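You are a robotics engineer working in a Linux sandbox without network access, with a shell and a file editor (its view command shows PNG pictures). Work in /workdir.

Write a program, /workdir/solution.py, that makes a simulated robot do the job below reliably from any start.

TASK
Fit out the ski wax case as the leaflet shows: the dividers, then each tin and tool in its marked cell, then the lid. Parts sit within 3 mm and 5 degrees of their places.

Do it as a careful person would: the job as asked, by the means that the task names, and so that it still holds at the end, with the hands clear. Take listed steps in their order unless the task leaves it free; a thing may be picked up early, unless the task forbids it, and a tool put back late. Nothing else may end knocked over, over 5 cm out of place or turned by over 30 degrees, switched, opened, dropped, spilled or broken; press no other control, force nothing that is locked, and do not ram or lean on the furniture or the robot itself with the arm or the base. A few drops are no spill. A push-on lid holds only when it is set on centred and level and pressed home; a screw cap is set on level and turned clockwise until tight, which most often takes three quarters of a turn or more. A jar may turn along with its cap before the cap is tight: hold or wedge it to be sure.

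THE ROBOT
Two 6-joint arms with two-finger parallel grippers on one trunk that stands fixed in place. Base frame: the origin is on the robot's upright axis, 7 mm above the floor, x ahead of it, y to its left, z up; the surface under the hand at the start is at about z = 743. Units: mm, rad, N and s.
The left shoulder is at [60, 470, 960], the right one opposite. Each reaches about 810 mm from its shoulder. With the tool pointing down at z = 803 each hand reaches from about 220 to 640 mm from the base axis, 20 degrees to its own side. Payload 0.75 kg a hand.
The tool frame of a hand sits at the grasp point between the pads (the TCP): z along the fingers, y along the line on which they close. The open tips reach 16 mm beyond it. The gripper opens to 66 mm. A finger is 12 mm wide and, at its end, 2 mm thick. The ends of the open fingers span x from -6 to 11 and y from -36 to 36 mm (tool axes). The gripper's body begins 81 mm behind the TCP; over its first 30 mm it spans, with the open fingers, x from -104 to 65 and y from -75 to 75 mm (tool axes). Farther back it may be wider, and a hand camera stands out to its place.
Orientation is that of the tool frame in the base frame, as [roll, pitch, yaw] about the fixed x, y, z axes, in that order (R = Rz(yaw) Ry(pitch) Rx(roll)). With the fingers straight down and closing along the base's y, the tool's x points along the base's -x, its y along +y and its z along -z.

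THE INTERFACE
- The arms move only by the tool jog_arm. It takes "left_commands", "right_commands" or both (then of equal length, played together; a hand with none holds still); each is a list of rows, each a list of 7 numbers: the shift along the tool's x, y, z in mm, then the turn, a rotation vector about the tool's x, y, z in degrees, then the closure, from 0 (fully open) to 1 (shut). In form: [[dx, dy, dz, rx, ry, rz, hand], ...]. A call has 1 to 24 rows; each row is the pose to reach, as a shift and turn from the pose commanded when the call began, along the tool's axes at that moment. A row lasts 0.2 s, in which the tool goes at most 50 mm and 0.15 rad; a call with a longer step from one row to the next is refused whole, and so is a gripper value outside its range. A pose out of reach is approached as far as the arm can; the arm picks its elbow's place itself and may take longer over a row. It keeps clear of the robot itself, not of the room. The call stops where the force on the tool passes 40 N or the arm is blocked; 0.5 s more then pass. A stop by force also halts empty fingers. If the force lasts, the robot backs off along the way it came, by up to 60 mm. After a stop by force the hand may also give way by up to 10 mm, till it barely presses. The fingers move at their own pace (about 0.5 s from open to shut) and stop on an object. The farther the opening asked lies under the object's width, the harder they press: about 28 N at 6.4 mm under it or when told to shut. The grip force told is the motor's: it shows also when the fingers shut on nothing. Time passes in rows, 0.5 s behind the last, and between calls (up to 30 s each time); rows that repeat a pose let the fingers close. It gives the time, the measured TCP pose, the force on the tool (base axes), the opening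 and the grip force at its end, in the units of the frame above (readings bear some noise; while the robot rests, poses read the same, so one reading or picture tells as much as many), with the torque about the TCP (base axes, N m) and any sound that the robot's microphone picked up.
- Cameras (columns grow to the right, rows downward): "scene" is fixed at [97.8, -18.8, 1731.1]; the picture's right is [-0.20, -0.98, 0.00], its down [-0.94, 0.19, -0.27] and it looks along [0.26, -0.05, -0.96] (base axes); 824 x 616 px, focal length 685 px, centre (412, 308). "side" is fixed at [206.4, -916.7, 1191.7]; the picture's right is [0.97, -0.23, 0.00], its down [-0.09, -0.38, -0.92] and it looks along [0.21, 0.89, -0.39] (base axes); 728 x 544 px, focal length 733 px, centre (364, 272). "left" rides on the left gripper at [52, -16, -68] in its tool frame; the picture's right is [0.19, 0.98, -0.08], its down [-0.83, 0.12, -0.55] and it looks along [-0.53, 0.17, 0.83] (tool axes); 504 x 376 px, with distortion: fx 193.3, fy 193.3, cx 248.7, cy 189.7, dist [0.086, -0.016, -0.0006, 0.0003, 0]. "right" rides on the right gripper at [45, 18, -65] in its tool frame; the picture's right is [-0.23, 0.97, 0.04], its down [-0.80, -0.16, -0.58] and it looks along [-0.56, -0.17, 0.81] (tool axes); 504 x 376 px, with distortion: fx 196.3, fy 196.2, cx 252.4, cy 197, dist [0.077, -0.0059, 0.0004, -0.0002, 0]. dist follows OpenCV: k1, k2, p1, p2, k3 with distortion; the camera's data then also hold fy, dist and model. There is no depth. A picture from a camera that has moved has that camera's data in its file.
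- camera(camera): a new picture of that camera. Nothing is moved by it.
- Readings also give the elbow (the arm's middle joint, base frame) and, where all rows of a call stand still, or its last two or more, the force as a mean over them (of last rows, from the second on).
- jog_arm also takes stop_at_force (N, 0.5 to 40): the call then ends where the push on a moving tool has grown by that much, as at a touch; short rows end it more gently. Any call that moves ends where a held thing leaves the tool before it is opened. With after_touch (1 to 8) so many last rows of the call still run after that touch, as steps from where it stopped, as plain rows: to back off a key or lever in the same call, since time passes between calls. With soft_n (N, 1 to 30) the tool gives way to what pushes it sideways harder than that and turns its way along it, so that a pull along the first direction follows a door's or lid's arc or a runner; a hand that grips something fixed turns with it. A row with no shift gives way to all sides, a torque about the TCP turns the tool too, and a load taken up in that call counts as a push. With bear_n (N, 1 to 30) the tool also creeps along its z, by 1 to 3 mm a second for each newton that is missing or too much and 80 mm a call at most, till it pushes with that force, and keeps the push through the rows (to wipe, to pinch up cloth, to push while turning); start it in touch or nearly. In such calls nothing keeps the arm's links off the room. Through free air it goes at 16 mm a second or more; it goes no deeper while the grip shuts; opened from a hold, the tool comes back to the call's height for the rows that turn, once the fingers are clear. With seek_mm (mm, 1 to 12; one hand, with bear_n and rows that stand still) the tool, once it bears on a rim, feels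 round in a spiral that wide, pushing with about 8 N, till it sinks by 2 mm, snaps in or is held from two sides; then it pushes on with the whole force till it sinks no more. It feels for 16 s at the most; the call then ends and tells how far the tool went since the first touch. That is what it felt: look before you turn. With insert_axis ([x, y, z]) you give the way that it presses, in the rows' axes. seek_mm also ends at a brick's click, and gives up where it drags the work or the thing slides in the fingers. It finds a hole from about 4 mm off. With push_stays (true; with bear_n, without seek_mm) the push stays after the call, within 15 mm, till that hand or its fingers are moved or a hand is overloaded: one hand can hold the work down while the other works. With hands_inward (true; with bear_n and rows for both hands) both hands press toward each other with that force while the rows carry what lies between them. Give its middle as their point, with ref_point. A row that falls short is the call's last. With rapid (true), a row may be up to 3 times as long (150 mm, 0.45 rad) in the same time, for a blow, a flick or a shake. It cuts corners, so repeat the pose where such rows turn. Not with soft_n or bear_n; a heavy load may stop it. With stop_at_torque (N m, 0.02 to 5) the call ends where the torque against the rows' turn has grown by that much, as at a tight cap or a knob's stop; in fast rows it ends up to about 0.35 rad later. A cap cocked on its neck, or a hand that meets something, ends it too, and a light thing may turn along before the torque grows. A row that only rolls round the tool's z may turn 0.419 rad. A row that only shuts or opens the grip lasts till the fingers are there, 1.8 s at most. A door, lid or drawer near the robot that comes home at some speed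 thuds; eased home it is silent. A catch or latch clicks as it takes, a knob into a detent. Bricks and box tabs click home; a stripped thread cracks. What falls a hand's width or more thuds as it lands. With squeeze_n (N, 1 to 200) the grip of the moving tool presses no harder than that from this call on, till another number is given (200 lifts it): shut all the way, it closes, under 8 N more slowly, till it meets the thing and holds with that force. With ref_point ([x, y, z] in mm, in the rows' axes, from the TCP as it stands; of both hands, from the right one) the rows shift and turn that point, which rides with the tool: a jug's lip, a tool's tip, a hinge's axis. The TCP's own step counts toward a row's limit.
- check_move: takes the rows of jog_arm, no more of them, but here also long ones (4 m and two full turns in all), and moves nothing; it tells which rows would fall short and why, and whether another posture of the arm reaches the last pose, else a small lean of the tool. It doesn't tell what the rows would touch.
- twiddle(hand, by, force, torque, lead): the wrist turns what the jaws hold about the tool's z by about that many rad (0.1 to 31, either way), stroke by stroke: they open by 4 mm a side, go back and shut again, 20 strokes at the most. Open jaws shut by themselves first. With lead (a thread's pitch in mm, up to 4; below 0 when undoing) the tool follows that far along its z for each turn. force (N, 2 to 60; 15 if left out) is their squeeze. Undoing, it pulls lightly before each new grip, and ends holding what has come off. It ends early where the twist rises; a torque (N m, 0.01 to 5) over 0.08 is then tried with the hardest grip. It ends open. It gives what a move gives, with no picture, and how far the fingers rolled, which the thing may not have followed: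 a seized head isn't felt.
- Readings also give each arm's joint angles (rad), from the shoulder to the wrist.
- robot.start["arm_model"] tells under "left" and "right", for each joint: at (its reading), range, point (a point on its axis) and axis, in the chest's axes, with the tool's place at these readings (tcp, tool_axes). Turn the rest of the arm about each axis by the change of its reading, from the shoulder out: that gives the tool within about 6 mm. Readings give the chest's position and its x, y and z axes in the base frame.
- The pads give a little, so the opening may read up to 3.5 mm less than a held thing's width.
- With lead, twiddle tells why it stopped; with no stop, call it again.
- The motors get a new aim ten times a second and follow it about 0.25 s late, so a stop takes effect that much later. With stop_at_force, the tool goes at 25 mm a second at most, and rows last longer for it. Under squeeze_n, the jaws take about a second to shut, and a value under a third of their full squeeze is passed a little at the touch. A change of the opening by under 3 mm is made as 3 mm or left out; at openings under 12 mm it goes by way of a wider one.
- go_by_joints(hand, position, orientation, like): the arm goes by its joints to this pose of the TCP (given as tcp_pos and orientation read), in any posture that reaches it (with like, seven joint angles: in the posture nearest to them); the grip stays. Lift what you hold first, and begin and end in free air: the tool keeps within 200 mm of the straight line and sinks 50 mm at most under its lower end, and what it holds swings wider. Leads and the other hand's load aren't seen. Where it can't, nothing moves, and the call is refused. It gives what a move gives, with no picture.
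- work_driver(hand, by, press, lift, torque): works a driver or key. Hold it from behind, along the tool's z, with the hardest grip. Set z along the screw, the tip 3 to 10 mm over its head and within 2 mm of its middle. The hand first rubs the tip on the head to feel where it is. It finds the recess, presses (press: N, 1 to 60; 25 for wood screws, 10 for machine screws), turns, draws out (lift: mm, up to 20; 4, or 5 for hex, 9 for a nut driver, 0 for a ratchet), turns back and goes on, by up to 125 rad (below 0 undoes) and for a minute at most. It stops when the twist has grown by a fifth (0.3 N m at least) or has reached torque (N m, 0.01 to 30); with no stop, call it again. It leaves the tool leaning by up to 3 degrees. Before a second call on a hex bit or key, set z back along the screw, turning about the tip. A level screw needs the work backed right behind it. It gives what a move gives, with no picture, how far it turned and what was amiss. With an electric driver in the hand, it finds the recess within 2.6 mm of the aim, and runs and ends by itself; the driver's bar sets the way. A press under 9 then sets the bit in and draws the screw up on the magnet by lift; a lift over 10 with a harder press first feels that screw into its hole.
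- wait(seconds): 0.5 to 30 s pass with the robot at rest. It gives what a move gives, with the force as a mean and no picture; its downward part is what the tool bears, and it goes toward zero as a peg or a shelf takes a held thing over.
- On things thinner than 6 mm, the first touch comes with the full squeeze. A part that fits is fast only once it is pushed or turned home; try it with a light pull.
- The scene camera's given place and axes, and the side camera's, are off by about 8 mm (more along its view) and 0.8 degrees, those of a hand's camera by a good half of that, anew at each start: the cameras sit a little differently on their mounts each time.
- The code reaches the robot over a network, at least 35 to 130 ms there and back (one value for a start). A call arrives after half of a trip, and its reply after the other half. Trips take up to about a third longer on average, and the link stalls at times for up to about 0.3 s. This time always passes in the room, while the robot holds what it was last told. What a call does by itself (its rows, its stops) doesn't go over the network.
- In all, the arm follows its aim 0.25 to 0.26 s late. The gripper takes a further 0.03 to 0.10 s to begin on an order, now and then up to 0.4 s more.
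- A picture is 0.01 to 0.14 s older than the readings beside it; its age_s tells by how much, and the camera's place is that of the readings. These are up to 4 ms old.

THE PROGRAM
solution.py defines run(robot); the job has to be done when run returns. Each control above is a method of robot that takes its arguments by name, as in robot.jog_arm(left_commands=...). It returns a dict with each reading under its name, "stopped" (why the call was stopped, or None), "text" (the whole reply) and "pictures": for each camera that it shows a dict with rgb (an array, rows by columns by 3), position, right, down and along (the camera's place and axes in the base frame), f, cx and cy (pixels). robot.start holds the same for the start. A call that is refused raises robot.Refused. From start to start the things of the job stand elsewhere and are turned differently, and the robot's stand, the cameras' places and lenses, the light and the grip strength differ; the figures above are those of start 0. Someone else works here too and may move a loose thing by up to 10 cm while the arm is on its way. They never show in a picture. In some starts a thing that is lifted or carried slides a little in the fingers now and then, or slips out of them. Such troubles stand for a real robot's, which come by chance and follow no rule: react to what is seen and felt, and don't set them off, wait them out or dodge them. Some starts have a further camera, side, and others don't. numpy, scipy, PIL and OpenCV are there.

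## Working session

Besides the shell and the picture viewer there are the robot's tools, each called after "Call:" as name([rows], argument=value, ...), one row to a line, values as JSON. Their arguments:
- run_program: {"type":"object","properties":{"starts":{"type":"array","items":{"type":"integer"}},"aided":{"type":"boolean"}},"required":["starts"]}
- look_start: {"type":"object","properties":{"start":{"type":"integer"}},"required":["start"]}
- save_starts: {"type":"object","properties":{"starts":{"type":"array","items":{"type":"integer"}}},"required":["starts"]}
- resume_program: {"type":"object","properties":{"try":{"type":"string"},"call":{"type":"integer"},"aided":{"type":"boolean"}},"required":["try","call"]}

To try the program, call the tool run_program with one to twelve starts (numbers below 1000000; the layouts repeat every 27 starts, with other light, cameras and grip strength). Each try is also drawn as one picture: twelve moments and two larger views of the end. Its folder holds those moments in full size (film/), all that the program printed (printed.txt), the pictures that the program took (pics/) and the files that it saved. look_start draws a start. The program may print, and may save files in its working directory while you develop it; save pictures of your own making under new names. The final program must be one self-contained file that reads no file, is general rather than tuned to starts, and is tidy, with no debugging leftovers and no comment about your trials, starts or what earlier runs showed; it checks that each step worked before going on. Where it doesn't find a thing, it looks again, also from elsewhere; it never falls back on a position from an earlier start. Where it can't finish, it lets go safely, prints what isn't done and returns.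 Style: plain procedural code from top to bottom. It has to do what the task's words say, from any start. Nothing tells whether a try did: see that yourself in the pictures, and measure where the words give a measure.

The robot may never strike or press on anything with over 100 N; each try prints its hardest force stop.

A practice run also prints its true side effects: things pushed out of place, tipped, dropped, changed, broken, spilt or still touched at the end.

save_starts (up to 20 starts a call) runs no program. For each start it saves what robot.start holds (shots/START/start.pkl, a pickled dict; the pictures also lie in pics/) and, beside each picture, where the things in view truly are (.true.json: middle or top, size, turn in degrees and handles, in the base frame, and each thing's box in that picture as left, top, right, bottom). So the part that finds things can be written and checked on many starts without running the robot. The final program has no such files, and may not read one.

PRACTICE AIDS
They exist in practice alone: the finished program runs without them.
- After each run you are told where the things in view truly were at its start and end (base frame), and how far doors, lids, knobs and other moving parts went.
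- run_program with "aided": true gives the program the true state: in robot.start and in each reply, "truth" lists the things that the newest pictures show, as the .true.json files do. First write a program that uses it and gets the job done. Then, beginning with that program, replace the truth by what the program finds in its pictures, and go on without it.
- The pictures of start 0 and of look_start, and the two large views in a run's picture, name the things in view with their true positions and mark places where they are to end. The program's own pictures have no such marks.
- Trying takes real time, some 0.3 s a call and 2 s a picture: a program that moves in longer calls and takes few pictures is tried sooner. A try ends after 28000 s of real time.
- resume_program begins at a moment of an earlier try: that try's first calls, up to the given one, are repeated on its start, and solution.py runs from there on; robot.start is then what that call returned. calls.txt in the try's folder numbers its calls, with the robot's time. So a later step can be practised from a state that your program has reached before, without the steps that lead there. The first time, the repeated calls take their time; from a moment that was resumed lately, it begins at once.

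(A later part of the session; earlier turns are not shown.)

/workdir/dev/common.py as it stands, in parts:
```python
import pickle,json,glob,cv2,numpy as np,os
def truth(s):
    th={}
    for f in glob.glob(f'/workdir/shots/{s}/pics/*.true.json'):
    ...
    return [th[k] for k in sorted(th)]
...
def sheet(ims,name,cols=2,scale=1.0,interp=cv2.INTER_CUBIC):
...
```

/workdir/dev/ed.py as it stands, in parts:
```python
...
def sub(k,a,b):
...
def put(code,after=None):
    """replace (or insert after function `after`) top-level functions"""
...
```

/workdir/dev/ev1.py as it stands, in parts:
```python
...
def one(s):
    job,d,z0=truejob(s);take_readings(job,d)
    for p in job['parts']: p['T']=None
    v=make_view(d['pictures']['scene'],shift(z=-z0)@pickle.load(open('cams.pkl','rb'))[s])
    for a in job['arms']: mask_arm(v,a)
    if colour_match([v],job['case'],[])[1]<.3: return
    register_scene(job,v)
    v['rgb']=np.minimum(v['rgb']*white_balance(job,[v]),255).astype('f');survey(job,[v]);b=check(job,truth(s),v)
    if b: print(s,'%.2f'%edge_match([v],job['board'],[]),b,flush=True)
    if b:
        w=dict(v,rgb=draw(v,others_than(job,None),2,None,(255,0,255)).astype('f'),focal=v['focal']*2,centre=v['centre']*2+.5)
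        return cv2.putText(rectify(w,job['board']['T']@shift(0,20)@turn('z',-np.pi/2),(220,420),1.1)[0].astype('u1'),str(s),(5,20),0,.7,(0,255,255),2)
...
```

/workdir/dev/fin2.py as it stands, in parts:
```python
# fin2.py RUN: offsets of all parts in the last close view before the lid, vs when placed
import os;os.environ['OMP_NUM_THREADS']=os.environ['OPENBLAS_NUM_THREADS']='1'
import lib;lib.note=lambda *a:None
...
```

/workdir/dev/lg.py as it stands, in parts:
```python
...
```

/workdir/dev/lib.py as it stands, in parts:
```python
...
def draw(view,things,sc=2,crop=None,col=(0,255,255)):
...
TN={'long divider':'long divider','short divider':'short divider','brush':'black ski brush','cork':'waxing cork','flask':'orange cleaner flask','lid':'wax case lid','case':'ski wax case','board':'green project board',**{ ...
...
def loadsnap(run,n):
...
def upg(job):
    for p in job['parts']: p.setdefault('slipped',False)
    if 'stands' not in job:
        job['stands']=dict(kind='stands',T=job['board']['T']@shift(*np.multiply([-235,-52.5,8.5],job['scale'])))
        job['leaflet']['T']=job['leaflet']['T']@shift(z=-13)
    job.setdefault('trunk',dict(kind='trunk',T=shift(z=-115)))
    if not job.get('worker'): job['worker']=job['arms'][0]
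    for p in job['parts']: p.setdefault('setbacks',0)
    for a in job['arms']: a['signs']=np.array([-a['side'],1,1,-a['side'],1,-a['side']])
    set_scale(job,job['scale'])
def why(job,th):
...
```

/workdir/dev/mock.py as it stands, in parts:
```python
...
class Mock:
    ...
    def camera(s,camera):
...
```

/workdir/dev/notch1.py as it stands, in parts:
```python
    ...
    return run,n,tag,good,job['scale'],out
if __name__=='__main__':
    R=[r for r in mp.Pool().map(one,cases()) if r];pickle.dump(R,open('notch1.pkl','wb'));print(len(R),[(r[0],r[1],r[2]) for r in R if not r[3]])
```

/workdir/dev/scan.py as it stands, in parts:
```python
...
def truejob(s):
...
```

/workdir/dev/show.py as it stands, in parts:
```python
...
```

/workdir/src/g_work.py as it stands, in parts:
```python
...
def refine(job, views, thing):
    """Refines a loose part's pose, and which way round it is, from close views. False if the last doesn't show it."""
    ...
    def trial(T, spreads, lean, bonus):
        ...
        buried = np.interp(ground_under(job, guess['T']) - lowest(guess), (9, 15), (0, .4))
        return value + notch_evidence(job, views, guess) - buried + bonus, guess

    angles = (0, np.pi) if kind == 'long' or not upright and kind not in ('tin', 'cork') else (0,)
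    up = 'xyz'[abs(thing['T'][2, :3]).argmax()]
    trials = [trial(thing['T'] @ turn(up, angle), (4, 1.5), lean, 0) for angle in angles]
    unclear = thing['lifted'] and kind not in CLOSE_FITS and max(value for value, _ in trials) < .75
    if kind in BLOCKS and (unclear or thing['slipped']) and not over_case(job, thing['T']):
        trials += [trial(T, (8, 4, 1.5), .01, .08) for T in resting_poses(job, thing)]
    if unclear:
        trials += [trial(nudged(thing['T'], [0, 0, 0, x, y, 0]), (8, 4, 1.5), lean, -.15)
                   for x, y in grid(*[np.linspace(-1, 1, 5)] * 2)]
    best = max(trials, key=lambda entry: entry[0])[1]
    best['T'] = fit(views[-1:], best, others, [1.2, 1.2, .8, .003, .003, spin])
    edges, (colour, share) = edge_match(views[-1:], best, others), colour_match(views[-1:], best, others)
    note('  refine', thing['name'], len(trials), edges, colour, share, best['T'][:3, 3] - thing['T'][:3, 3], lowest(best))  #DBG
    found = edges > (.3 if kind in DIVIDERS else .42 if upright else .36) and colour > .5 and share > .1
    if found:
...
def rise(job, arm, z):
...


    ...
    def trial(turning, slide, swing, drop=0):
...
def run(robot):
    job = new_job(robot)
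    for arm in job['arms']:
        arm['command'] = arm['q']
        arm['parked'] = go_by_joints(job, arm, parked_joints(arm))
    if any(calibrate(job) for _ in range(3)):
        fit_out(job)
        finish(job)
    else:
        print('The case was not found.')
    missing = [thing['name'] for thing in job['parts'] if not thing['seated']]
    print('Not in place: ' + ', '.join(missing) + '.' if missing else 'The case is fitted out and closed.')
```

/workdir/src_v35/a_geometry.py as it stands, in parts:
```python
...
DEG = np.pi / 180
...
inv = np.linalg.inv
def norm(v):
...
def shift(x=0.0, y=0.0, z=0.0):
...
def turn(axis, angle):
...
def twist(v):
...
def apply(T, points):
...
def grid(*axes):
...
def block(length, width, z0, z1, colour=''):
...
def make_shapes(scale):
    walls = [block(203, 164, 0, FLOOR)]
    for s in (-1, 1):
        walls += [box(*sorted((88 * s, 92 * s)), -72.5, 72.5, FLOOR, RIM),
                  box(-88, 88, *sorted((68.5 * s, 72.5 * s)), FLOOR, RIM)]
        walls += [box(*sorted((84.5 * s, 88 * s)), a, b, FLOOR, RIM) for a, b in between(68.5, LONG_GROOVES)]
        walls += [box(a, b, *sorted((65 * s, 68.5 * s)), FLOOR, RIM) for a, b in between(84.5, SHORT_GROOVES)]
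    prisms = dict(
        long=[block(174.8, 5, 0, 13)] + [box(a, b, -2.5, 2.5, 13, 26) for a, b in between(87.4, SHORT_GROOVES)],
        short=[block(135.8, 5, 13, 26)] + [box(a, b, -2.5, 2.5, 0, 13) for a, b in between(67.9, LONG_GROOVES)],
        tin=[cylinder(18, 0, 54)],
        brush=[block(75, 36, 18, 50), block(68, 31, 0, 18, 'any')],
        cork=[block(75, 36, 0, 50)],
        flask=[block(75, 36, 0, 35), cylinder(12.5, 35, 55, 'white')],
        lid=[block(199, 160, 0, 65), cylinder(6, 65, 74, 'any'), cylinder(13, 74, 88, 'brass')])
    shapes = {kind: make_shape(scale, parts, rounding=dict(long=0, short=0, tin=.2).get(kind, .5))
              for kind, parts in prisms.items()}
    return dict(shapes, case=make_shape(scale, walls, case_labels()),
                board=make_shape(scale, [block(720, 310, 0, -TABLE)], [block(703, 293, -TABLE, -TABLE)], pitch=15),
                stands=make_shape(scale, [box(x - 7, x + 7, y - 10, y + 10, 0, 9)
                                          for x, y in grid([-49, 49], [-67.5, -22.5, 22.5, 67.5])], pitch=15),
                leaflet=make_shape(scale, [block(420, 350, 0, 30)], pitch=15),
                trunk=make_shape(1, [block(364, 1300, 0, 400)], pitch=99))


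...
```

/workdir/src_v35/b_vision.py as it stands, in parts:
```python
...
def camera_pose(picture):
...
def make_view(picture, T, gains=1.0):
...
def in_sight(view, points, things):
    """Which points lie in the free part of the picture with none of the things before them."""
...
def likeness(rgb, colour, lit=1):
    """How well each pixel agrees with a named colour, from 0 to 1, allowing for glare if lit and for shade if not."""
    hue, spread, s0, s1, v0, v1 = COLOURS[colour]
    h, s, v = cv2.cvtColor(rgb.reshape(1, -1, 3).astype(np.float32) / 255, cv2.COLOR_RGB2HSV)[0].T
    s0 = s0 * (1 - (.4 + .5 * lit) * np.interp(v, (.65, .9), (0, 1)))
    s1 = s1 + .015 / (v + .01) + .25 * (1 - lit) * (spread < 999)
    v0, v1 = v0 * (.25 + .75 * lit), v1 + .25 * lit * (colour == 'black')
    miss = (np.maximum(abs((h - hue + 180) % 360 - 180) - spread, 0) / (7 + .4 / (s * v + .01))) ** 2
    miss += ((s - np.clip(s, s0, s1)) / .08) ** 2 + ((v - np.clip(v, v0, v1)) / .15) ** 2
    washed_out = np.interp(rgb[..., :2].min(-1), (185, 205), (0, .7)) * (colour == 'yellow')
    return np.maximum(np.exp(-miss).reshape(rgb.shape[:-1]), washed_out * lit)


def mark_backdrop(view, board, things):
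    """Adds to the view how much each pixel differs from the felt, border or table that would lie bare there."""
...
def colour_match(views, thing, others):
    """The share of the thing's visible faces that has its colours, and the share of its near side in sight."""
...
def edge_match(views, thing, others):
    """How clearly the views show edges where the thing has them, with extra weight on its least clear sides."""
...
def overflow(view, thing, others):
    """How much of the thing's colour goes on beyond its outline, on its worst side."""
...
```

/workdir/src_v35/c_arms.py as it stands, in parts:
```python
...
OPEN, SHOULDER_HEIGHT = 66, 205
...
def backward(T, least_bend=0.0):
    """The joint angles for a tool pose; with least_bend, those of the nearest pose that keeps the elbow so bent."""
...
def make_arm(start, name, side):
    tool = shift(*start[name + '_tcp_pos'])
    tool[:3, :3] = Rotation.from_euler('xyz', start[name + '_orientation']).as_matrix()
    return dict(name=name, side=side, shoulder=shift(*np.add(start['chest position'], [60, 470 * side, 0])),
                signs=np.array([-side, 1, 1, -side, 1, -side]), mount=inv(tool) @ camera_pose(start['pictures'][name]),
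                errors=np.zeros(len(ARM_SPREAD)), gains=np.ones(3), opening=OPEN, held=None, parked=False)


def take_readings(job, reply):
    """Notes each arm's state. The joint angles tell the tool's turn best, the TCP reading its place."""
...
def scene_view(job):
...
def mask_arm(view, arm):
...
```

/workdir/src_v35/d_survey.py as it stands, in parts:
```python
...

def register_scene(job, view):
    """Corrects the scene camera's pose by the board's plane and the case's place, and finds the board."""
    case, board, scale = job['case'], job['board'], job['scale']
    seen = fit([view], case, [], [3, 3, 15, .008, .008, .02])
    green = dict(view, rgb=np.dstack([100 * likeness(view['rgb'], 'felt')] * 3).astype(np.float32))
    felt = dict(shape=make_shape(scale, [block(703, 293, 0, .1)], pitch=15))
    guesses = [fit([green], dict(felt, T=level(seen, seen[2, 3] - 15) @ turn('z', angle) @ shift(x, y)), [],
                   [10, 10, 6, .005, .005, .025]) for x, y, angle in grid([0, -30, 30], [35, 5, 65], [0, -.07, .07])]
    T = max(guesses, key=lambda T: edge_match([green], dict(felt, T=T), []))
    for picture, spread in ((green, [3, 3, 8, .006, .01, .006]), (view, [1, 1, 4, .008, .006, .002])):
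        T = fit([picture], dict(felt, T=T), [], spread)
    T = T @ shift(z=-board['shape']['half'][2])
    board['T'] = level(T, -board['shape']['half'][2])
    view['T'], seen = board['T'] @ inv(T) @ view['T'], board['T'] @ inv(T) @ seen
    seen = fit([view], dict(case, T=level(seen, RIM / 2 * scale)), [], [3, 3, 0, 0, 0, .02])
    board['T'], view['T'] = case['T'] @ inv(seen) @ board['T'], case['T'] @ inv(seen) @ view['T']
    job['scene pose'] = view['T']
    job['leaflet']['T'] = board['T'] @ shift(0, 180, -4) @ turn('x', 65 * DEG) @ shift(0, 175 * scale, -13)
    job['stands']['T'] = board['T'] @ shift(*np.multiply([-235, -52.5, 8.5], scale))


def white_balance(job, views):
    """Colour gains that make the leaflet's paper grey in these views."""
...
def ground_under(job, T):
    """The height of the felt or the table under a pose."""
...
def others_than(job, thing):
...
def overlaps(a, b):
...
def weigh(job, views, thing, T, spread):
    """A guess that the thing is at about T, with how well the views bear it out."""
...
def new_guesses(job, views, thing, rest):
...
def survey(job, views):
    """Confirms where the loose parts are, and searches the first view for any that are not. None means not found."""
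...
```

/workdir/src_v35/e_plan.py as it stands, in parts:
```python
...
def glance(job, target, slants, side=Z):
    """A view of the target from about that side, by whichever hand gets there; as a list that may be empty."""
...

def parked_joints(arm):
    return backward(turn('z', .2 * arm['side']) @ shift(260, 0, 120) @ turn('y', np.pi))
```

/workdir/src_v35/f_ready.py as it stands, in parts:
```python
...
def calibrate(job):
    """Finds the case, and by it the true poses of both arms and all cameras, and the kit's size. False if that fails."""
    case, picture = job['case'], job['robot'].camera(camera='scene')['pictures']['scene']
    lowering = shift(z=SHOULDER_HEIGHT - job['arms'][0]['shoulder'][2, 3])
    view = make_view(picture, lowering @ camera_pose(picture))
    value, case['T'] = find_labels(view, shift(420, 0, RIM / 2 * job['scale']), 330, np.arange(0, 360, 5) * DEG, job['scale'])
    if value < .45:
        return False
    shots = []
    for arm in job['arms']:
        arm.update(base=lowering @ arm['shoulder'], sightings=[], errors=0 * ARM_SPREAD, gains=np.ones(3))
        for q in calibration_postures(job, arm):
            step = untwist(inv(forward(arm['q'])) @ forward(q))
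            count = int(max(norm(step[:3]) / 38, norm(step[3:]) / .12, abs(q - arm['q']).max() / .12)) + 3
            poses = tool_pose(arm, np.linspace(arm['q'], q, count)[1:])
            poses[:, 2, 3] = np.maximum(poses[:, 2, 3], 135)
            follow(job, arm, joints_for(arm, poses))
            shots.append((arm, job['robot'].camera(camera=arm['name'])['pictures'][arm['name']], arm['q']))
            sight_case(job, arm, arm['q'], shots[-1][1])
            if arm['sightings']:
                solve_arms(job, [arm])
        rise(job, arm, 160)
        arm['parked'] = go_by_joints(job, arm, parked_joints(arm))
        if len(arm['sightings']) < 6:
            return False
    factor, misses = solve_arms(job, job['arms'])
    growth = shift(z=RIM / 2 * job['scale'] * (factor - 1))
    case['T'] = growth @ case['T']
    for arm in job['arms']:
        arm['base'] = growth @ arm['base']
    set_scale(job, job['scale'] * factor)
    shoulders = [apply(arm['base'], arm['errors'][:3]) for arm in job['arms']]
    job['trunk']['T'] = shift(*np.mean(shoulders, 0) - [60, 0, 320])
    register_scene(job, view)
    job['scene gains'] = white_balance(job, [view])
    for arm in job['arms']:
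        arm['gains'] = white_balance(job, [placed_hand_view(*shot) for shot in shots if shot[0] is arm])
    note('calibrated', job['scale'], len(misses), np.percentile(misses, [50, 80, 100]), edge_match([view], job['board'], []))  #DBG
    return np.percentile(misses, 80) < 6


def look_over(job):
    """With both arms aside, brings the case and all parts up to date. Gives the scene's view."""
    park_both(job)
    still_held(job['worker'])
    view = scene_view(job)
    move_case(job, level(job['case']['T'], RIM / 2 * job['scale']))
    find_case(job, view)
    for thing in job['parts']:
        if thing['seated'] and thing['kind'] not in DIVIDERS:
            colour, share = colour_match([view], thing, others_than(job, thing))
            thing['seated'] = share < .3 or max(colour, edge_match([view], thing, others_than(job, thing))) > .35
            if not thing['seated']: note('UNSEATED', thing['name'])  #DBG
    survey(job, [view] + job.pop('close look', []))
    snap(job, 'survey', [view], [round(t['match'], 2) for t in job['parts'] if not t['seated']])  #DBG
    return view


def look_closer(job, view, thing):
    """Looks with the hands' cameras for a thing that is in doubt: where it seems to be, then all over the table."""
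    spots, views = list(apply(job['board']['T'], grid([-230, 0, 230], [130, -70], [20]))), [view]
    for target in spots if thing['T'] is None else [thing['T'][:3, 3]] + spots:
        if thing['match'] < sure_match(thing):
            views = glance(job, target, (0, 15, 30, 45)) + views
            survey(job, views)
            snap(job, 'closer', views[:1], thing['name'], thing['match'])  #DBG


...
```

```bash
cd /workdir/dev && python - <<'E'
from ed import *
put('''
def parked_joints(arm):
    return backward(turn('z', arm['swing'] * arm['side']) @ shift(260, 0, 120) @ turn('y', np.pi))


def parking_swing(job, arm, picture):
    """How far outward the parked arm has to be swung, so that it hides none of the work from the scene camera."""
    work = apply(job['case']['T'], grid(range(-400, 421, 25), range(-130, 281, 25), [0, 60]))

    def cost(swing):
        view = make_view(picture, job['scene pose'])
        mask_arm(view, dict(arm, q=parked_joints(dict(arm, swing=swing))))
        return 15 * swing - in_sight(view, work, []).sum()

    return min(np.arange(.2, 1.15, .15), key=cost)
''', after='parked_joints')
sub('c',"opening=OPEN, held=None, parked=False)","opening=OPEN, held=None, parked=False, swing=.2)")
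sub('f',"""    view = make_view(picture, lowering @ camera_pose(picture))
""","""    job['scene pose'], job['scene gains'] = lowering @ camera_pose(picture), np.ones(3)
    view = make_view(picture, job['scene pose'])
""")
sub('f',"""        rise(job, arm, 160)
""","""        rise(job, arm, 160)
        arm['swing'] = parking_swing(job, arm, picture)
""")
sub('f',"""    register_scene(job, view)
""","""    view = scene_view(job)
    register_scene(job, view)
""")
sub('f',"edge_match([view], job['board'], []))  #DBG","[arm['swing'] for arm in job['arms']], edge_match([view], job['board'], []))  #DBG")
sub('d',"""    T = max(guesses, key=lambda T: edge_match([green], dict(felt, T=T), []))
""","""    T = max(guesses, key=lambda T: edge_match([green], dict(felt, T=T), []) - norm((inv(seen) @ T)[:2, 3] - [0, 34]) / 200)
""")
sub('f',"""    spots, views = list(apply(job['board']['T'], grid([-230, 0, 230], [130, -70], [20]))), [view]
""","""    spots, views = list(apply(job['board']['T'], grid([-250, 0, 250], [130, -70], [20]))), [view]
""")
sub('f',"glance(job, target, (0, 15, 30, 45)) + views","glance(job, target + 150 * Z * (thing['kind'] == 'lid'), (0, 15, 30, 45)) + views")
sub('b',"""    miss = (np.maximum(abs((h - hue + 180) % 360 - 180) - spread, 0) / (7 + .4 / (s * v + .01))) ** 2
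""","""    hue_noise = 7 + np.interp(v, (.88, .96), (.4, 2.5)) / (s * v + .01)
    miss = (np.maximum(abs((h - hue + 180) % 360 - 180) - spread, 0) / hue_noise) ** 2
""")
s=open('lib.py').read().replace("    for p in job['parts']: p.setdefault('setbacks',0)\n","    for p in job['parts']: p.setdefault('setbacks',0)\n    for a in job['arms']: a.setdefault('swing',.2)\n");open('lib.py','w').write(s)
E
cp /workdir/v/a.png /workdir/v/b.png; (time python ev1.py > ev1_after.txt) 2>&1 | grep real; cat ev1_after.txt
```

```text
real	7m0.754s
4 0.80 ['brush e8 m32 true e65 c77 o48']
15 0.59 ['white tin e11 m37 true e94 c96 o4']
19 0.74 ['short divider e43 m62 true e54 c99 o9']
32 0.40 ['purple tin e9 m58 true e68 c94 o0']
37 0.58 ['red tin e21 m28 true e85 c78 o88']
40 0.61 ['short divider e29 m76 true e48 c99 o15']
105 0.66 ['cork e296 m35 true e90 c82 o19']
114 0.94 ['short divider e27 m27 true e57 c99 o56']
```

View /workdir/v/a.png

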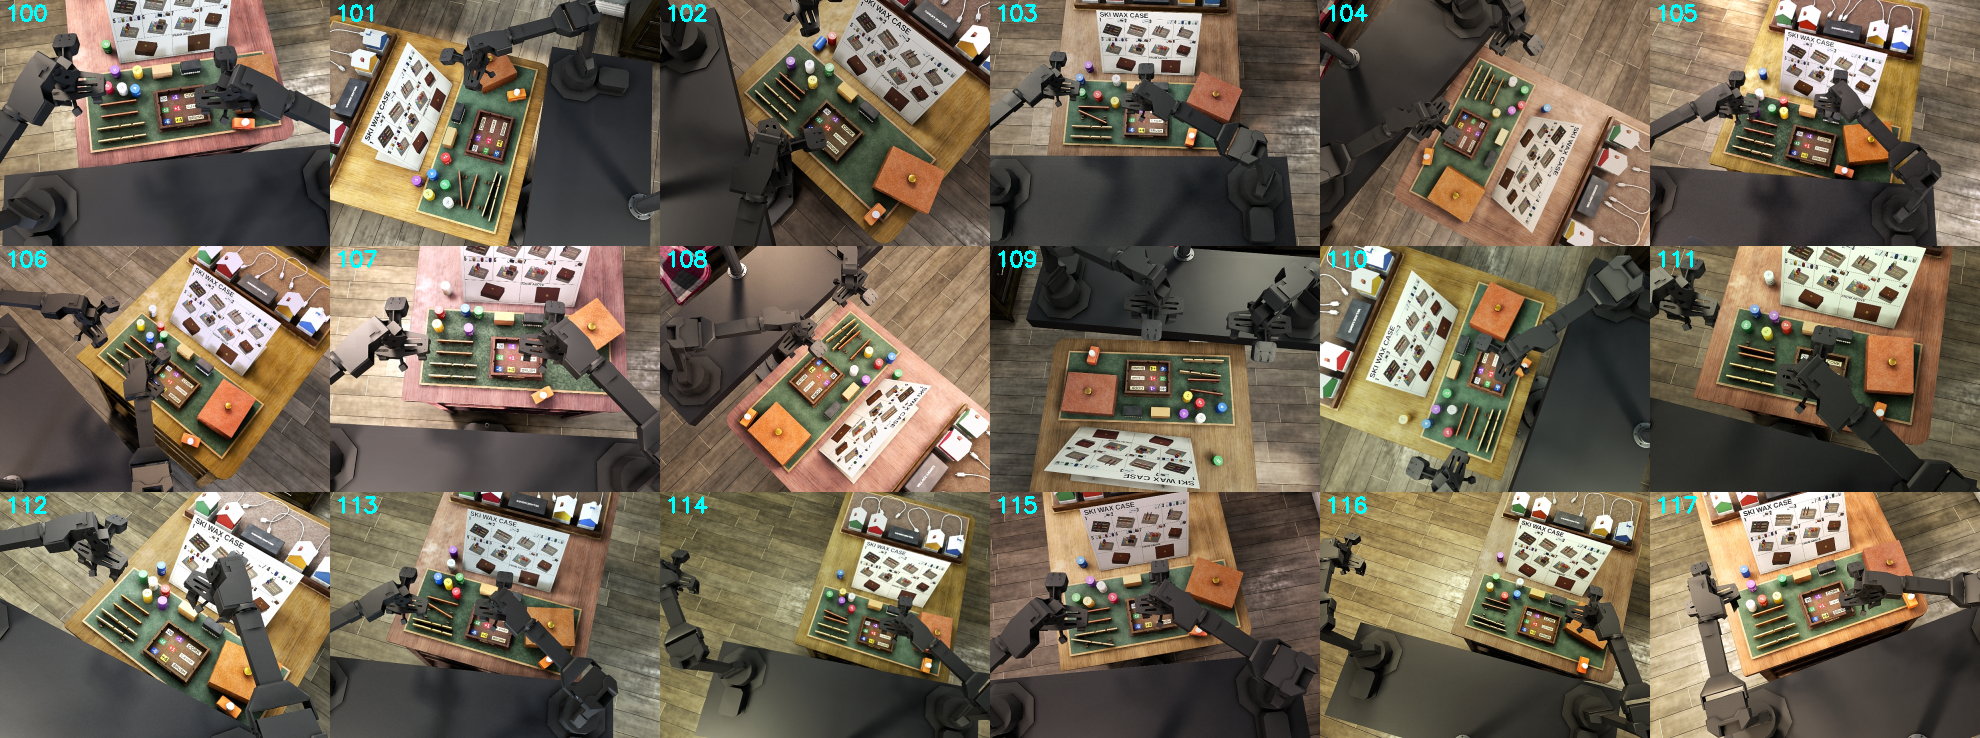

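```bash
cd /workdir/dev && python ev1.py 105 114 40 19 2>&1 | tail; python lg.py 027_66 103 122 'move|side|aim_cam|line_up|track_case' | cut -c1-170
```

```text
114 0.94 ['short divider e27 m27 true e57 c99 o56']
105 0.66 ['cork e296 m35 true e90 c82 o19']
40 0.61 ['short divider e29 m76 true e48 c99 o15']
19 0.74 ['short divider e43 m62 true e54 c99 o9']
4
#103 closer brush .45
#104 closer brush .45
#105 closer brush .45
#106 closer brush .43
#107 closer brush .37
#108 closer brush .38
#109 closer brush .39
PLAN (brush right 2.34 1 45.72 16.00 .00 [0 0 16.8])
refine brush 50 .45 .96 1.00 [1.6 -1.0 11.5] -1.39 #110 pick brush T
find_case .70 [-.5 .8 -.0] #111 survey (.32 .79 .77)
#112 closer brush .46
#113 closer brush .46
#114 closer brush .46
#115 closer brush .44
#116 closer brush .39
#117 closer brush .38
#118 closer brush .36
PLAN (brush right 2.84 1 45.72 16.00 .00 [14.9 0 16.8])
refine brush 1 .59 .98 .96 [-4.0 -5.8 -.8] -1.81 #119 pick brush T
refine brush 50 .35 .99 .97 [-.6 -.5 -3.6] -4.54 #120 last look F
find_case .71 [-.5 .8 -.0] #121 survey (.33 .79 .77)
#122 closer brush .46
```

View /workdir/v/a.png

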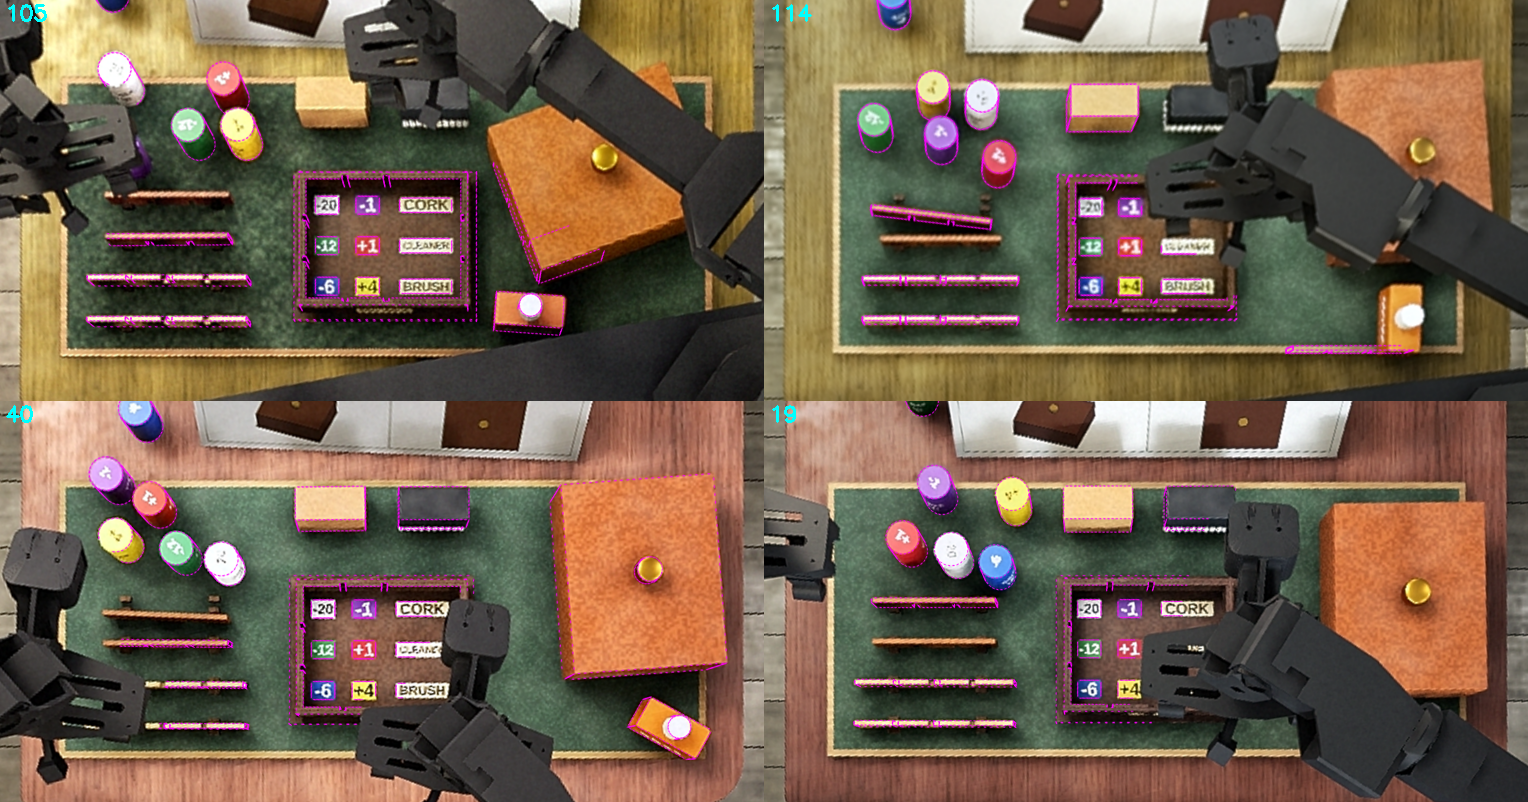

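```bash
cd /workdir/dev && cat > t77.py <<'E'
from ev1 import *
import lib
lib.note=lambda *a:None
for s in (114,19,40):
    job,d,z0=truejob(s);take_readings(job,d)
    TT=[p['T'] for p in job['parts']]
    for p in job['parts']: p['T']=None
    v=make_view(d['pictures']['scene'],shift(z=-z0)@pickle.load(open('cams.pkl','rb'))[s])
    for a in job['arms']: mask_arm(v,a)
    register_scene(job,v)
    v['rgb']=np.minimum(v['rgb']*white_balance(job,[v]),255).astype('f')
    mark_backdrop(v,job['board'],others_than(job,None))
    th=job['parts'][2]
    print(s)
    for g in new_guesses(job,[v],th,np.eye(4)): print('  %.2f'%g['match'],[(inv(T)@g['T'])[:2,3].round() for T in TT[2:4]],'%.2f'%edge_match([v],g,[]),'%.2f'%overflow(v,g,[]))
    W=[weigh(job,[v],th,T,2) for T in TT[2:4]];print([w['match'] for w in W],overlaps(*W))
E
python t77.py; python show.py 027_66:119,120,139 -s 1
```

```text
114
  0.16 [array([ 0., -5.]), array([-13.,  19.])] 0.41 0.97
  0.48 [array([ 10., -26.]), array([-0., -0.])] 0.55 0.46
  0.24 [array([18., 86.]), array([ -5., 112.])] 0.49 0.79
  0.23 [array([-19.,  43.]), array([-37.,  65.])] 0.49 0.86
  0.11 [array([ -28., -301.]), array([  -5., -278.])] 0.43 0.54
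  0.27 [array([-446.,  116.]), array([-470.,   85.])] 0.64 0.53
  0.16 [array([-347.,  116.]), array([-372.,   98.])] 0.57 0.44
  0.26 [array([113.,  54.]), array([92., 92.])] 0.78 0.14
  0.11 [array([-452., -297.]), array([-426., -325.])] 0.36 0.17
  0.14 [array([-33., 117.]), array([-60., 136.])] 0.37 0.09
[np.float64(0.4144845642992173), np.float64(0.42980843932694157)] False
19
  0.23 [array([-4., -0.]), array([-4., 44.])] 0.39 0.60
  0.62 [array([  1., -44.]), array([1., 0.])] 0.69 0.23
  0.30 [array([-20.,  43.]), array([-20.,  87.])] 0.57 1.00
  0.51 [array([-22.,  87.]), array([-22., 131.])] 0.60 0.92
  0.17 [array([-494., -146.]), array([-494., -102.])] 0.34 1.00
  0.14 [array([ 50., 119.]), array([ 51., 163.])] 0.74 0.23
  0.16 [array([-590.,  -85.]), array([-590.,  -41.])] 0.31 1.00
  0.18 [array([-67., 119.]), array([-67., 163.])] 0.58 0.04
  0.13 [array([-368., -197.]), array([-367., -153.])] 0.41 0.05
  0.17 [array([-179.,  119.]), array([-178.,  163.])] 0.58 0.04
[np.float64(0.5094076122344998), np.float64(0.6175926674880048)] False
40
  0.28 [array([-10., -29.]), array([-11.,  -0.])] 0.45 0.12
  0.77 [array([-1.,  0.]), array([-3., 30.])] 0.88 0.15
  0.44 [array([-494.,   33.]), array([-497.,   36.])] 0.87 1.00
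  0.81 [array([-18.,  90.]), array([-25., 118.])] 0.87 0.04
  0.69 [array([-17.,  45.]), array([-21.,  73.])] 0.88 0.13
  0.09 [array([ 76., 185.]), array([ 64., 219.])] 0.27 1.00
  0.09 [array([ -44., -169.]), array([ -37., -141.])] 0.37 0.84
  0.27 [array([  0., 127.]), array([ -8., 156.])] 0.54 0.68
  0.23 [array([-429.,  -31.]), array([-429.,  -24.])] 0.46 1.00
  0.16 [array([-597.,  -47.]), array([-595.,  -48.])] 0.31 1.00
[np.float64(0.8269259287963491), np.float64(0.5329346666611736)] False
```

View /workdir/v/a.png

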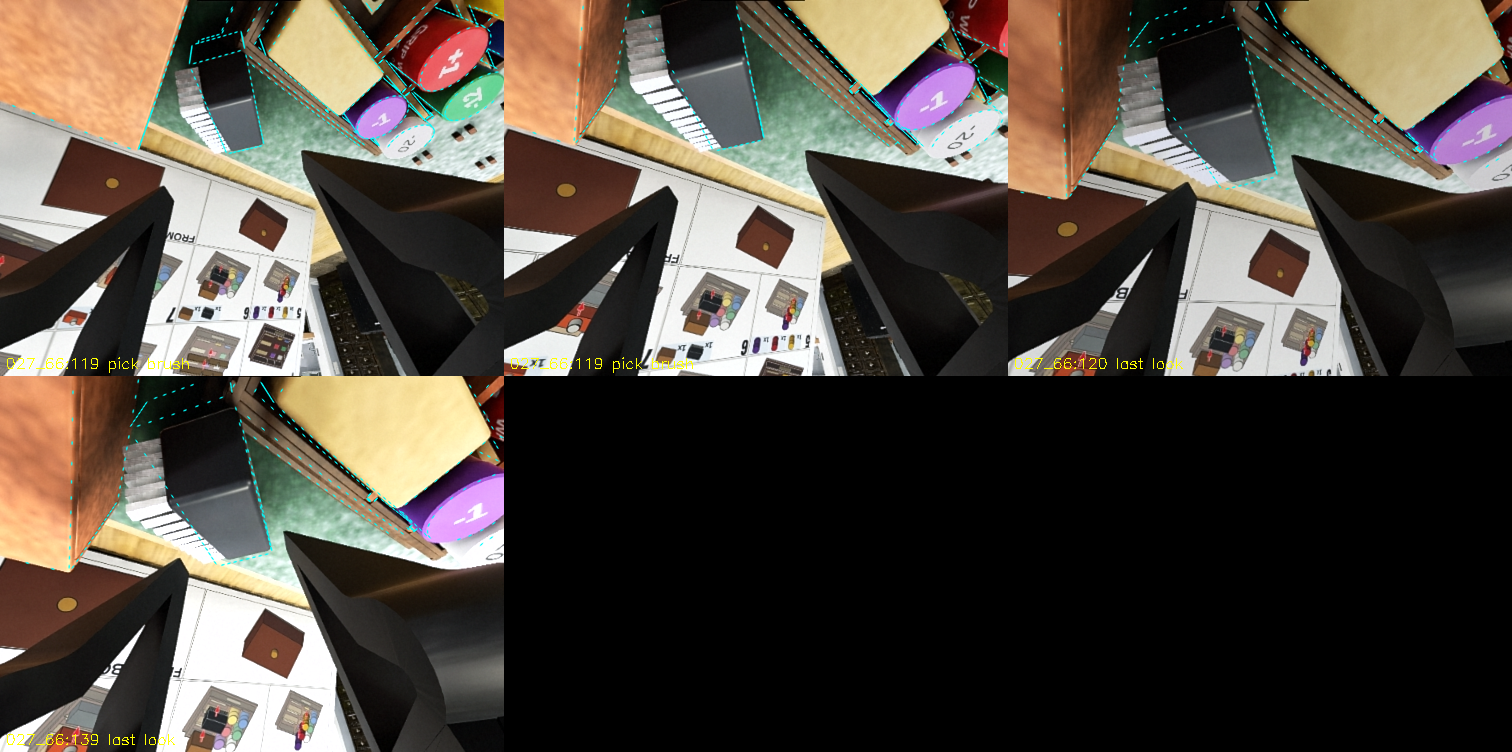

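```bash
cd /workdir/dev && python lg.py 027_66 98 104 'move|side|aim_cam|line_up|track_case' | cut -c1-170;  python lg.py 027_66 168 190 'move|side|aim_cam|line_up|track_case' | cut -c1-170 | grep -v closer; grep -l "LOST brush\|LOST cork\|LOST flask" ../runs/*/log.txt; cat > t78.py <<'E'
import lib
from lib import *
lib.note=lambda *a:None
job,tag,V=loadsnap('027_start66',102);v=V[0];print(tag,[t for t in job['truth'] if 'brush' in t['name']])
b=job['parts'][11]
j2,tag,V2=loadsnap('027_start66',103)
sheet([draw(v,[b],5,(b['T'][:3,3],500,376)),draw(v,[],5,(b['T'][:3,3],500,376)),draw(V2[0],[j2['parts'][11]],1)],'a',3)
E
python t78.py
```

```text
#98 placed cork T (.73 .88) [-.9 -.1 -.7 .7 -.6 -.2] .78 1.00
find_case .69 [-.5 .8 -.0] #99 survey (.68 .79 .77)
PLAN (brush right 3.74 1 45.72 24.00 .00 [26.8 0 16.8])
refine brush 1 .80 1.00 1.00 [1.6 1.1 -2.8] -3.10 refine lid 1 .45 1.00 .27 [1.7 -5.1 .2] -.82 #100 pick brush T
refine brush 1 .68 1.00 1.00 [-1.1 -.5 -1.0] -3.86 #101 last look T
gripped 34.90 35.72 [.9 -.2 -.5 0 0 -.0] STOPPED jog_arm stopped in row 5 (right hand): the held thing left the tool; the commanded pose is now the measured one TEXT stop
#103 closer brush .45
#104 closer brush .45

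#168 pick brush F
find_case .70 [-.5 .8 -.0] #169 survey (.39 .79 .78)
PLAN (brush right 7.08 1 45.72 16.00 .00 [14.9 0 16.8])
refine brush 50 .55 .98 1.00 [-3.3 -7.4 -.1] -.69 #177 pick brush T
refine brush 50 .43 .95 .96 [-1.9 -2.5 -1.2] -2.04 #178 last look T
gripped 42.10 35.72 [2.6 2.7 2.6 0 0 .0] find_case .70 [-.5 .7 -.0] #179 survey (.59 .79 .77)
PLAN (brush right 8.06 1 45.72 16.00 .00 [0 0 10.8])
refine brush 1 .56 .88 1.00 [3.2 1.1 -4.8] -6.67 #187 pick brush T
refine brush 1 .44 .94 1.00 [1.3 -.2 -1.0] -7.15 #188 last look T
gripped 34.90 35.72 [-1.2 .1 -1.5 0 0 .0] held (.37 .61 .51) [2.2 .1 -.7 .1 -9.5 .3] 34.90 #189 insert brush stage 75 0 82.45 [-2.7 -1.2 76.2 .2 -9.3 -.1] [4.2 5.9 -1.7]
held (.56 .54 .63) [-.3 .3 -3.7 .1 7.6 .1] 34.90 #190 insert brush stage 36.80 0 44.33 [-1.1 .9 39.2 -.4 7.5 .3] [0 1.3 1.2]
held (.71 .68 .58) [-.1 .1 -.1 0 0 -.1] 34.90 
../runs/019_start22/log.txt
../runs/022_start52/log.txt
../runs/027_start66/log.txt
survey [{'name': 'black ski brush', 'centre': [505.0, -79.0, 781.0], 'size': [75.0, 36.0, 50.0], 'yaw': -131.0, 'tilt': 90, 'foot_top_z': [748.0, 814.0]}]
```

View /workdir/v/a.png

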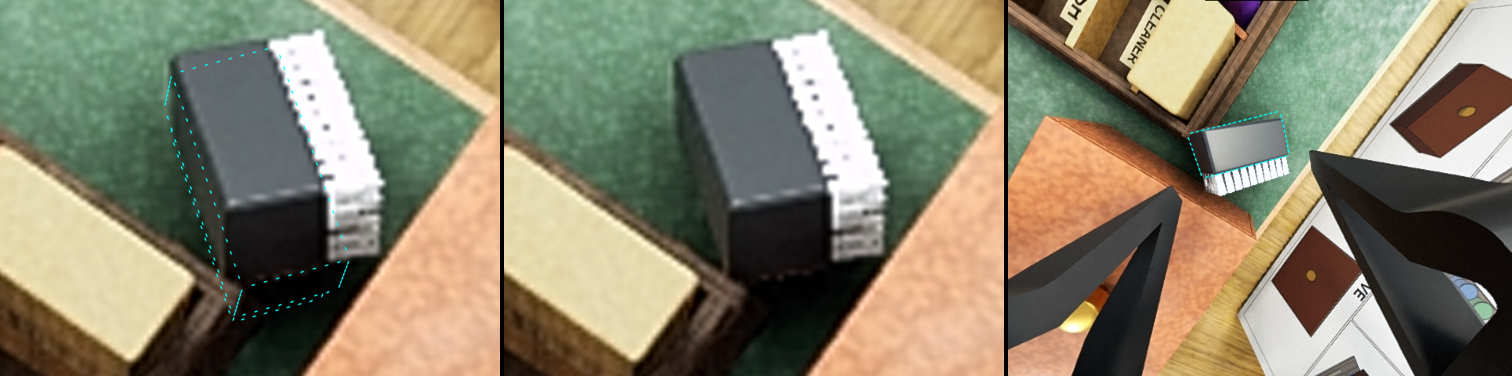

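```bash
cd /workdir/dev && cat > slip3.py <<'E'
import os;os.environ['OMP_NUM_THREADS']=os.environ['OPENBLAS_NUM_THREADS']='1'
import lib,re
from lib import *
lib.note=lambda *a:None
cv2.setNumThreads(1)
cases=[]
for f in sorted(glob.glob('/workdir/runs/0[12]*/log.txt')):
    s=open(f).read()
    if 'LOST brush' not in s: continue
    s=s[s.index('LOST brush'):];prev=None
    for m in re.finditer(r'#(\d+) c\d+ t\d+ (survey|closer brush|pick brush)',s):
        if m[2]=='pick brush': cases.append((f.split('/')[-2],prev,int(m[1])))
        else: prev=int(m[1])
def one(c):
    run,a,b=c
    j0,_,V0=loadsnap(run,a);job,_,V=loadsnap(run,b)
    th=job['parts'][11];th.update(T=j0['parts'][11]['T'],slipped=True);t0=time.time()
    ok=refine(job,V,th);tr=[t for t in job['truth'] if 'brush' in t['name']]
    z=apply(th['T'],th['shape']['corners'])[:,2]
    o=others_than(job,th)
    print(run,b,ok,'tilt %d h %d'%(np.arccos(th['T'][2,2])/DEG,np.ptp(z)),'true',tr and (tr[0]['tilt'],np.ptp(tr[0]['foot_top_z'])),'e%.2f c%.2f'%(edge_match(V,th,o),colour_match(V,th,o)[0]),'%.0fs'%(time.time()-t0),flush=True)
    return cv2.putText(draw(V[-1],[th],1.5,(th['T'][:3,3],330,330)).copy(),f'{run}:{b}',(5,20),0,.6,(255,255,0),1)
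if __name__=='__main__':
    from multiprocessing import Pool
    sheet(Pool(2).map(one,cases,1),'a',5)
E
python slip3.py
```

```text
019_start22 120 True tilt 0 h 47 true (0, np.float64(47.0)) e0.82 c1.00 2s
022_start52 134 True tilt 1 h 47 true (0, np.float64(46.0)) e0.67 c1.00 2s
027_start66 119 True tilt 0 h 50 true (90, np.float64(66.0)) e0.48 c0.97 2s
027_start66 110 True tilt 90 h 75 true (90, np.float64(66.0)) e0.39 c0.96 4s
027_start66 138 True tilt 1 h 51 true (90, np.float64(66.0)) e0.46 c0.98 2s
027_start66 129 True tilt 90 h 38 true (90, np.float64(66.0)) e0.46 c0.97 4s
027_start66 158 True tilt 0 h 50 true (90, np.float64(66.0)) e0.45 c0.97 2s
027_start66 148 True tilt 0 h 50 true (90, np.float64(66.0)) e0.43 c0.97 4s
027_start66 177 True tilt 89 h 75 true (90, np.float64(66.0)) e0.41 c0.94 2s
027_start66 168 False tilt 0 h 49 true (90, np.float64(66.0)) e0.26 c0.97 4s
027_start66 187 True tilt 1 h 50 true (0, np.float64(50.0)) e0.68 c0.90 2s
```

```bash
cd /workdir/dev && python - <<'E'
from ed import *
sub('a',"block(68, 31, 0, 18, 'any')","block(68, 31, 0, 18, 'white')")
put('''
def resting_poses(job, thing, tilt):
    """All poses in which a block may lie on the ground where it is, so tilted, with its edges running as they do now."""
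    edge, poses = thing['T'][:2, abs(thing['T'][2, :3]).argmin()], []
    for turning in Rotation.create_group('O').as_rotvec():
        T = turn('z', np.arctan2(edge[1], edge[0])) @ twist([0, 0, 0, *tilt]) @ twist([0, 0, 0, *turning])
        height = ground_under(job, thing['T']) + abs(T[2, :3]) @ thing['shape']['half']
        poses.append(shift(*thing['T'][:2, 3], height) @ T)
    return [T for T in poses if T[2, 2] > -.5 or thing['kind'] == 'brush']
''')
sub('g',"""        trials += [trial(T, (8, 4, 1.5), .01, .08) for T in resting_poses(job, thing)]
""","""        trials += [trial(T, (8, 4, 1.5), .01, .08) for T in resting_poses(job, thing, 0 * X)]
        if max(value for value, _ in trials) < .95:
            trials += [trial(T, (8, 4, 1.5), .1, 0) for tilt in (X, Y, -X, -Y) for T in resting_poses(job, thing, .4 * tilt)]
""")
E
python slip3.py
```

```text
022_start52 134 True tilt 1 h 47 true (0, np.float64(46.0)) e0.67 c1.00 2s
019_start22 120 True tilt 0 h 47 true (0, np.float64(47.0)) e0.82 c1.00 2s
027_start66 119 True tilt 87 h 67 true (90, np.float64(66.0)) e0.68 c0.99 10s
027_start66 110 True tilt 90 h 65 true (90, np.float64(66.0)) e0.67 c0.98 12s
027_start66 138 True tilt 89 h 65 true (90, np.float64(66.0)) e0.67 c0.99 10s
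027_start66 129 True tilt 89 h 68 true (90, np.float64(66.0)) e0.63 c0.99 12s
027_start66 158 True tilt 89 h 67 true (90, np.float64(66.0)) e0.55 c0.99 10s
027_start66 148 True tilt 89 h 67 true (90, np.float64(66.0)) e0.69 c1.00 12s
027_start66 168 True tilt 90 h 67 true (90, np.float64(66.0)) e0.65 c1.00 12s
027_start66 177 True tilt 90 h 67 true (90, np.float64(66.0)) e0.60 c1.00 12s
027_start66 187 True tilt 1 h 50 true (0, np.float64(50.0)) e0.68 c0.88 2s
```

View /workdir/v/a.png

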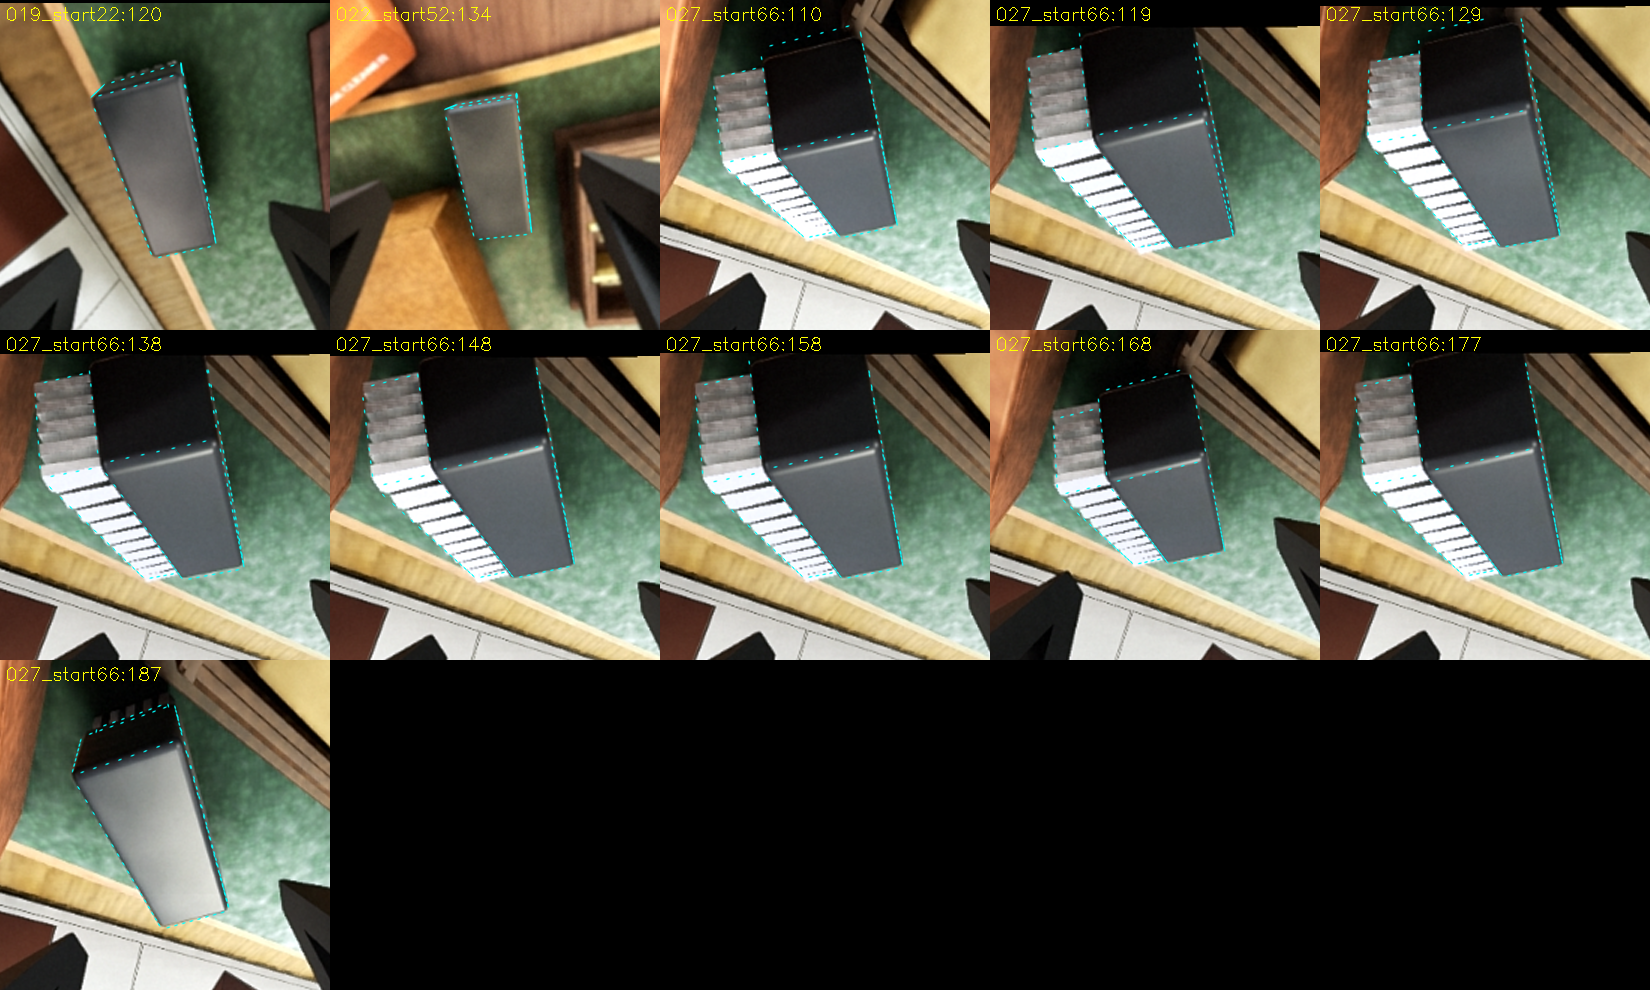

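```bash
cd /workdir/dev && cat > ev4.py <<'E'
# first survey on recorded scene views
import os;os.environ['OMP_NUM_THREADS']=os.environ['OPENBLAS_NUM_THREADS']='1'
import lib,re
from lib import *
lib.note=lambda *a:None
cv2.setNumThreads(1)
def truthxy(job):
    tr=job['truth'];A=[];B=[]
    for p in job['parts'][4:]:
        t=[t for t in tr if t['name']==TN[p['name']]]
        if t and p['T'] is not None: A.append(t[0]['centre'][:2]);B.append(p['T'][:2,3])
    M=cv2.estimateAffinePartial2D(np.array(A,'f'),np.array(B,'f'),ransacReprojThreshold=4)[0]
    return [(t['name'],M@[*t['centre'][:2],1],t['yaw']*DEG+np.arctan2(M[1,0],M[0,0])) for t in tr]
def one(run):
    job,tag,V=loadsnap(run,1)
    if tag!='survey' or len(job['truth'])<10 or any(p['seated'] or p['lifted'] for p in job['parts']): return
    tr=truthxy(job);kinds=sys.argv[1].split(',')
    for p in job['parts']:
        if p['kind'] in kinds or kinds==['all']: p['T'],p['match']=None,0
    survey(job,V);out=[]
    for n,xy,yaw in tr:
        L=[p for p in job['parts'] if TN[p['name']]==n and (p['kind'] in kinds or kinds==['all'])]
        if L:
            e,m=min((999 if p['T'] is None else norm(p['T'][:2,3]-xy),p['match']) for p in L);out.append((L[0]['kind'],e,m))
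            if e>7: print(run,n,round(e),round(m,2),flush=True)
    return out
if __name__=='__main__':
    from multiprocessing import Pool
    runs={f.split('/')[-2].split('_')[1]:f.split('/')[-2] for f in sorted(glob.glob('/workdir/runs/0[1-9]*/snap001.pkl')) if int(f.split('/')[-2][:3])>=17}
    R=[x for o in Pool(2).map(one,list(runs.values()),1) if o for x in o]
    for k in sorted({r[0] for r in R}): a=np.array([r[1:] for r in R if r[0]==k]);print(k,len(a),'bad',(a[:,0]>7).sum(),'err',np.percentile(a[:,0],[50,90]).round(1),'match',np.percentile(a[:,1],[0,10,50]).round(2))
E
time python ev4.py long,short,brush,cork
```

```text
brush 41 bad 0 err [0.8 1.3] match [0.48 0.61 0.68]
cork 41 bad 0 err [0.5 0.9] match [0.26 0.58 0.75]
long 82 bad 0 err [0.5 1.2] match [0.46 0.5  0.6 ]
short 82 bad 0 err [0.6 1.1] match [0.39 0.48 0.58]
real	2m24.017s
user	4m34.031s
sys	0m4.130s
```

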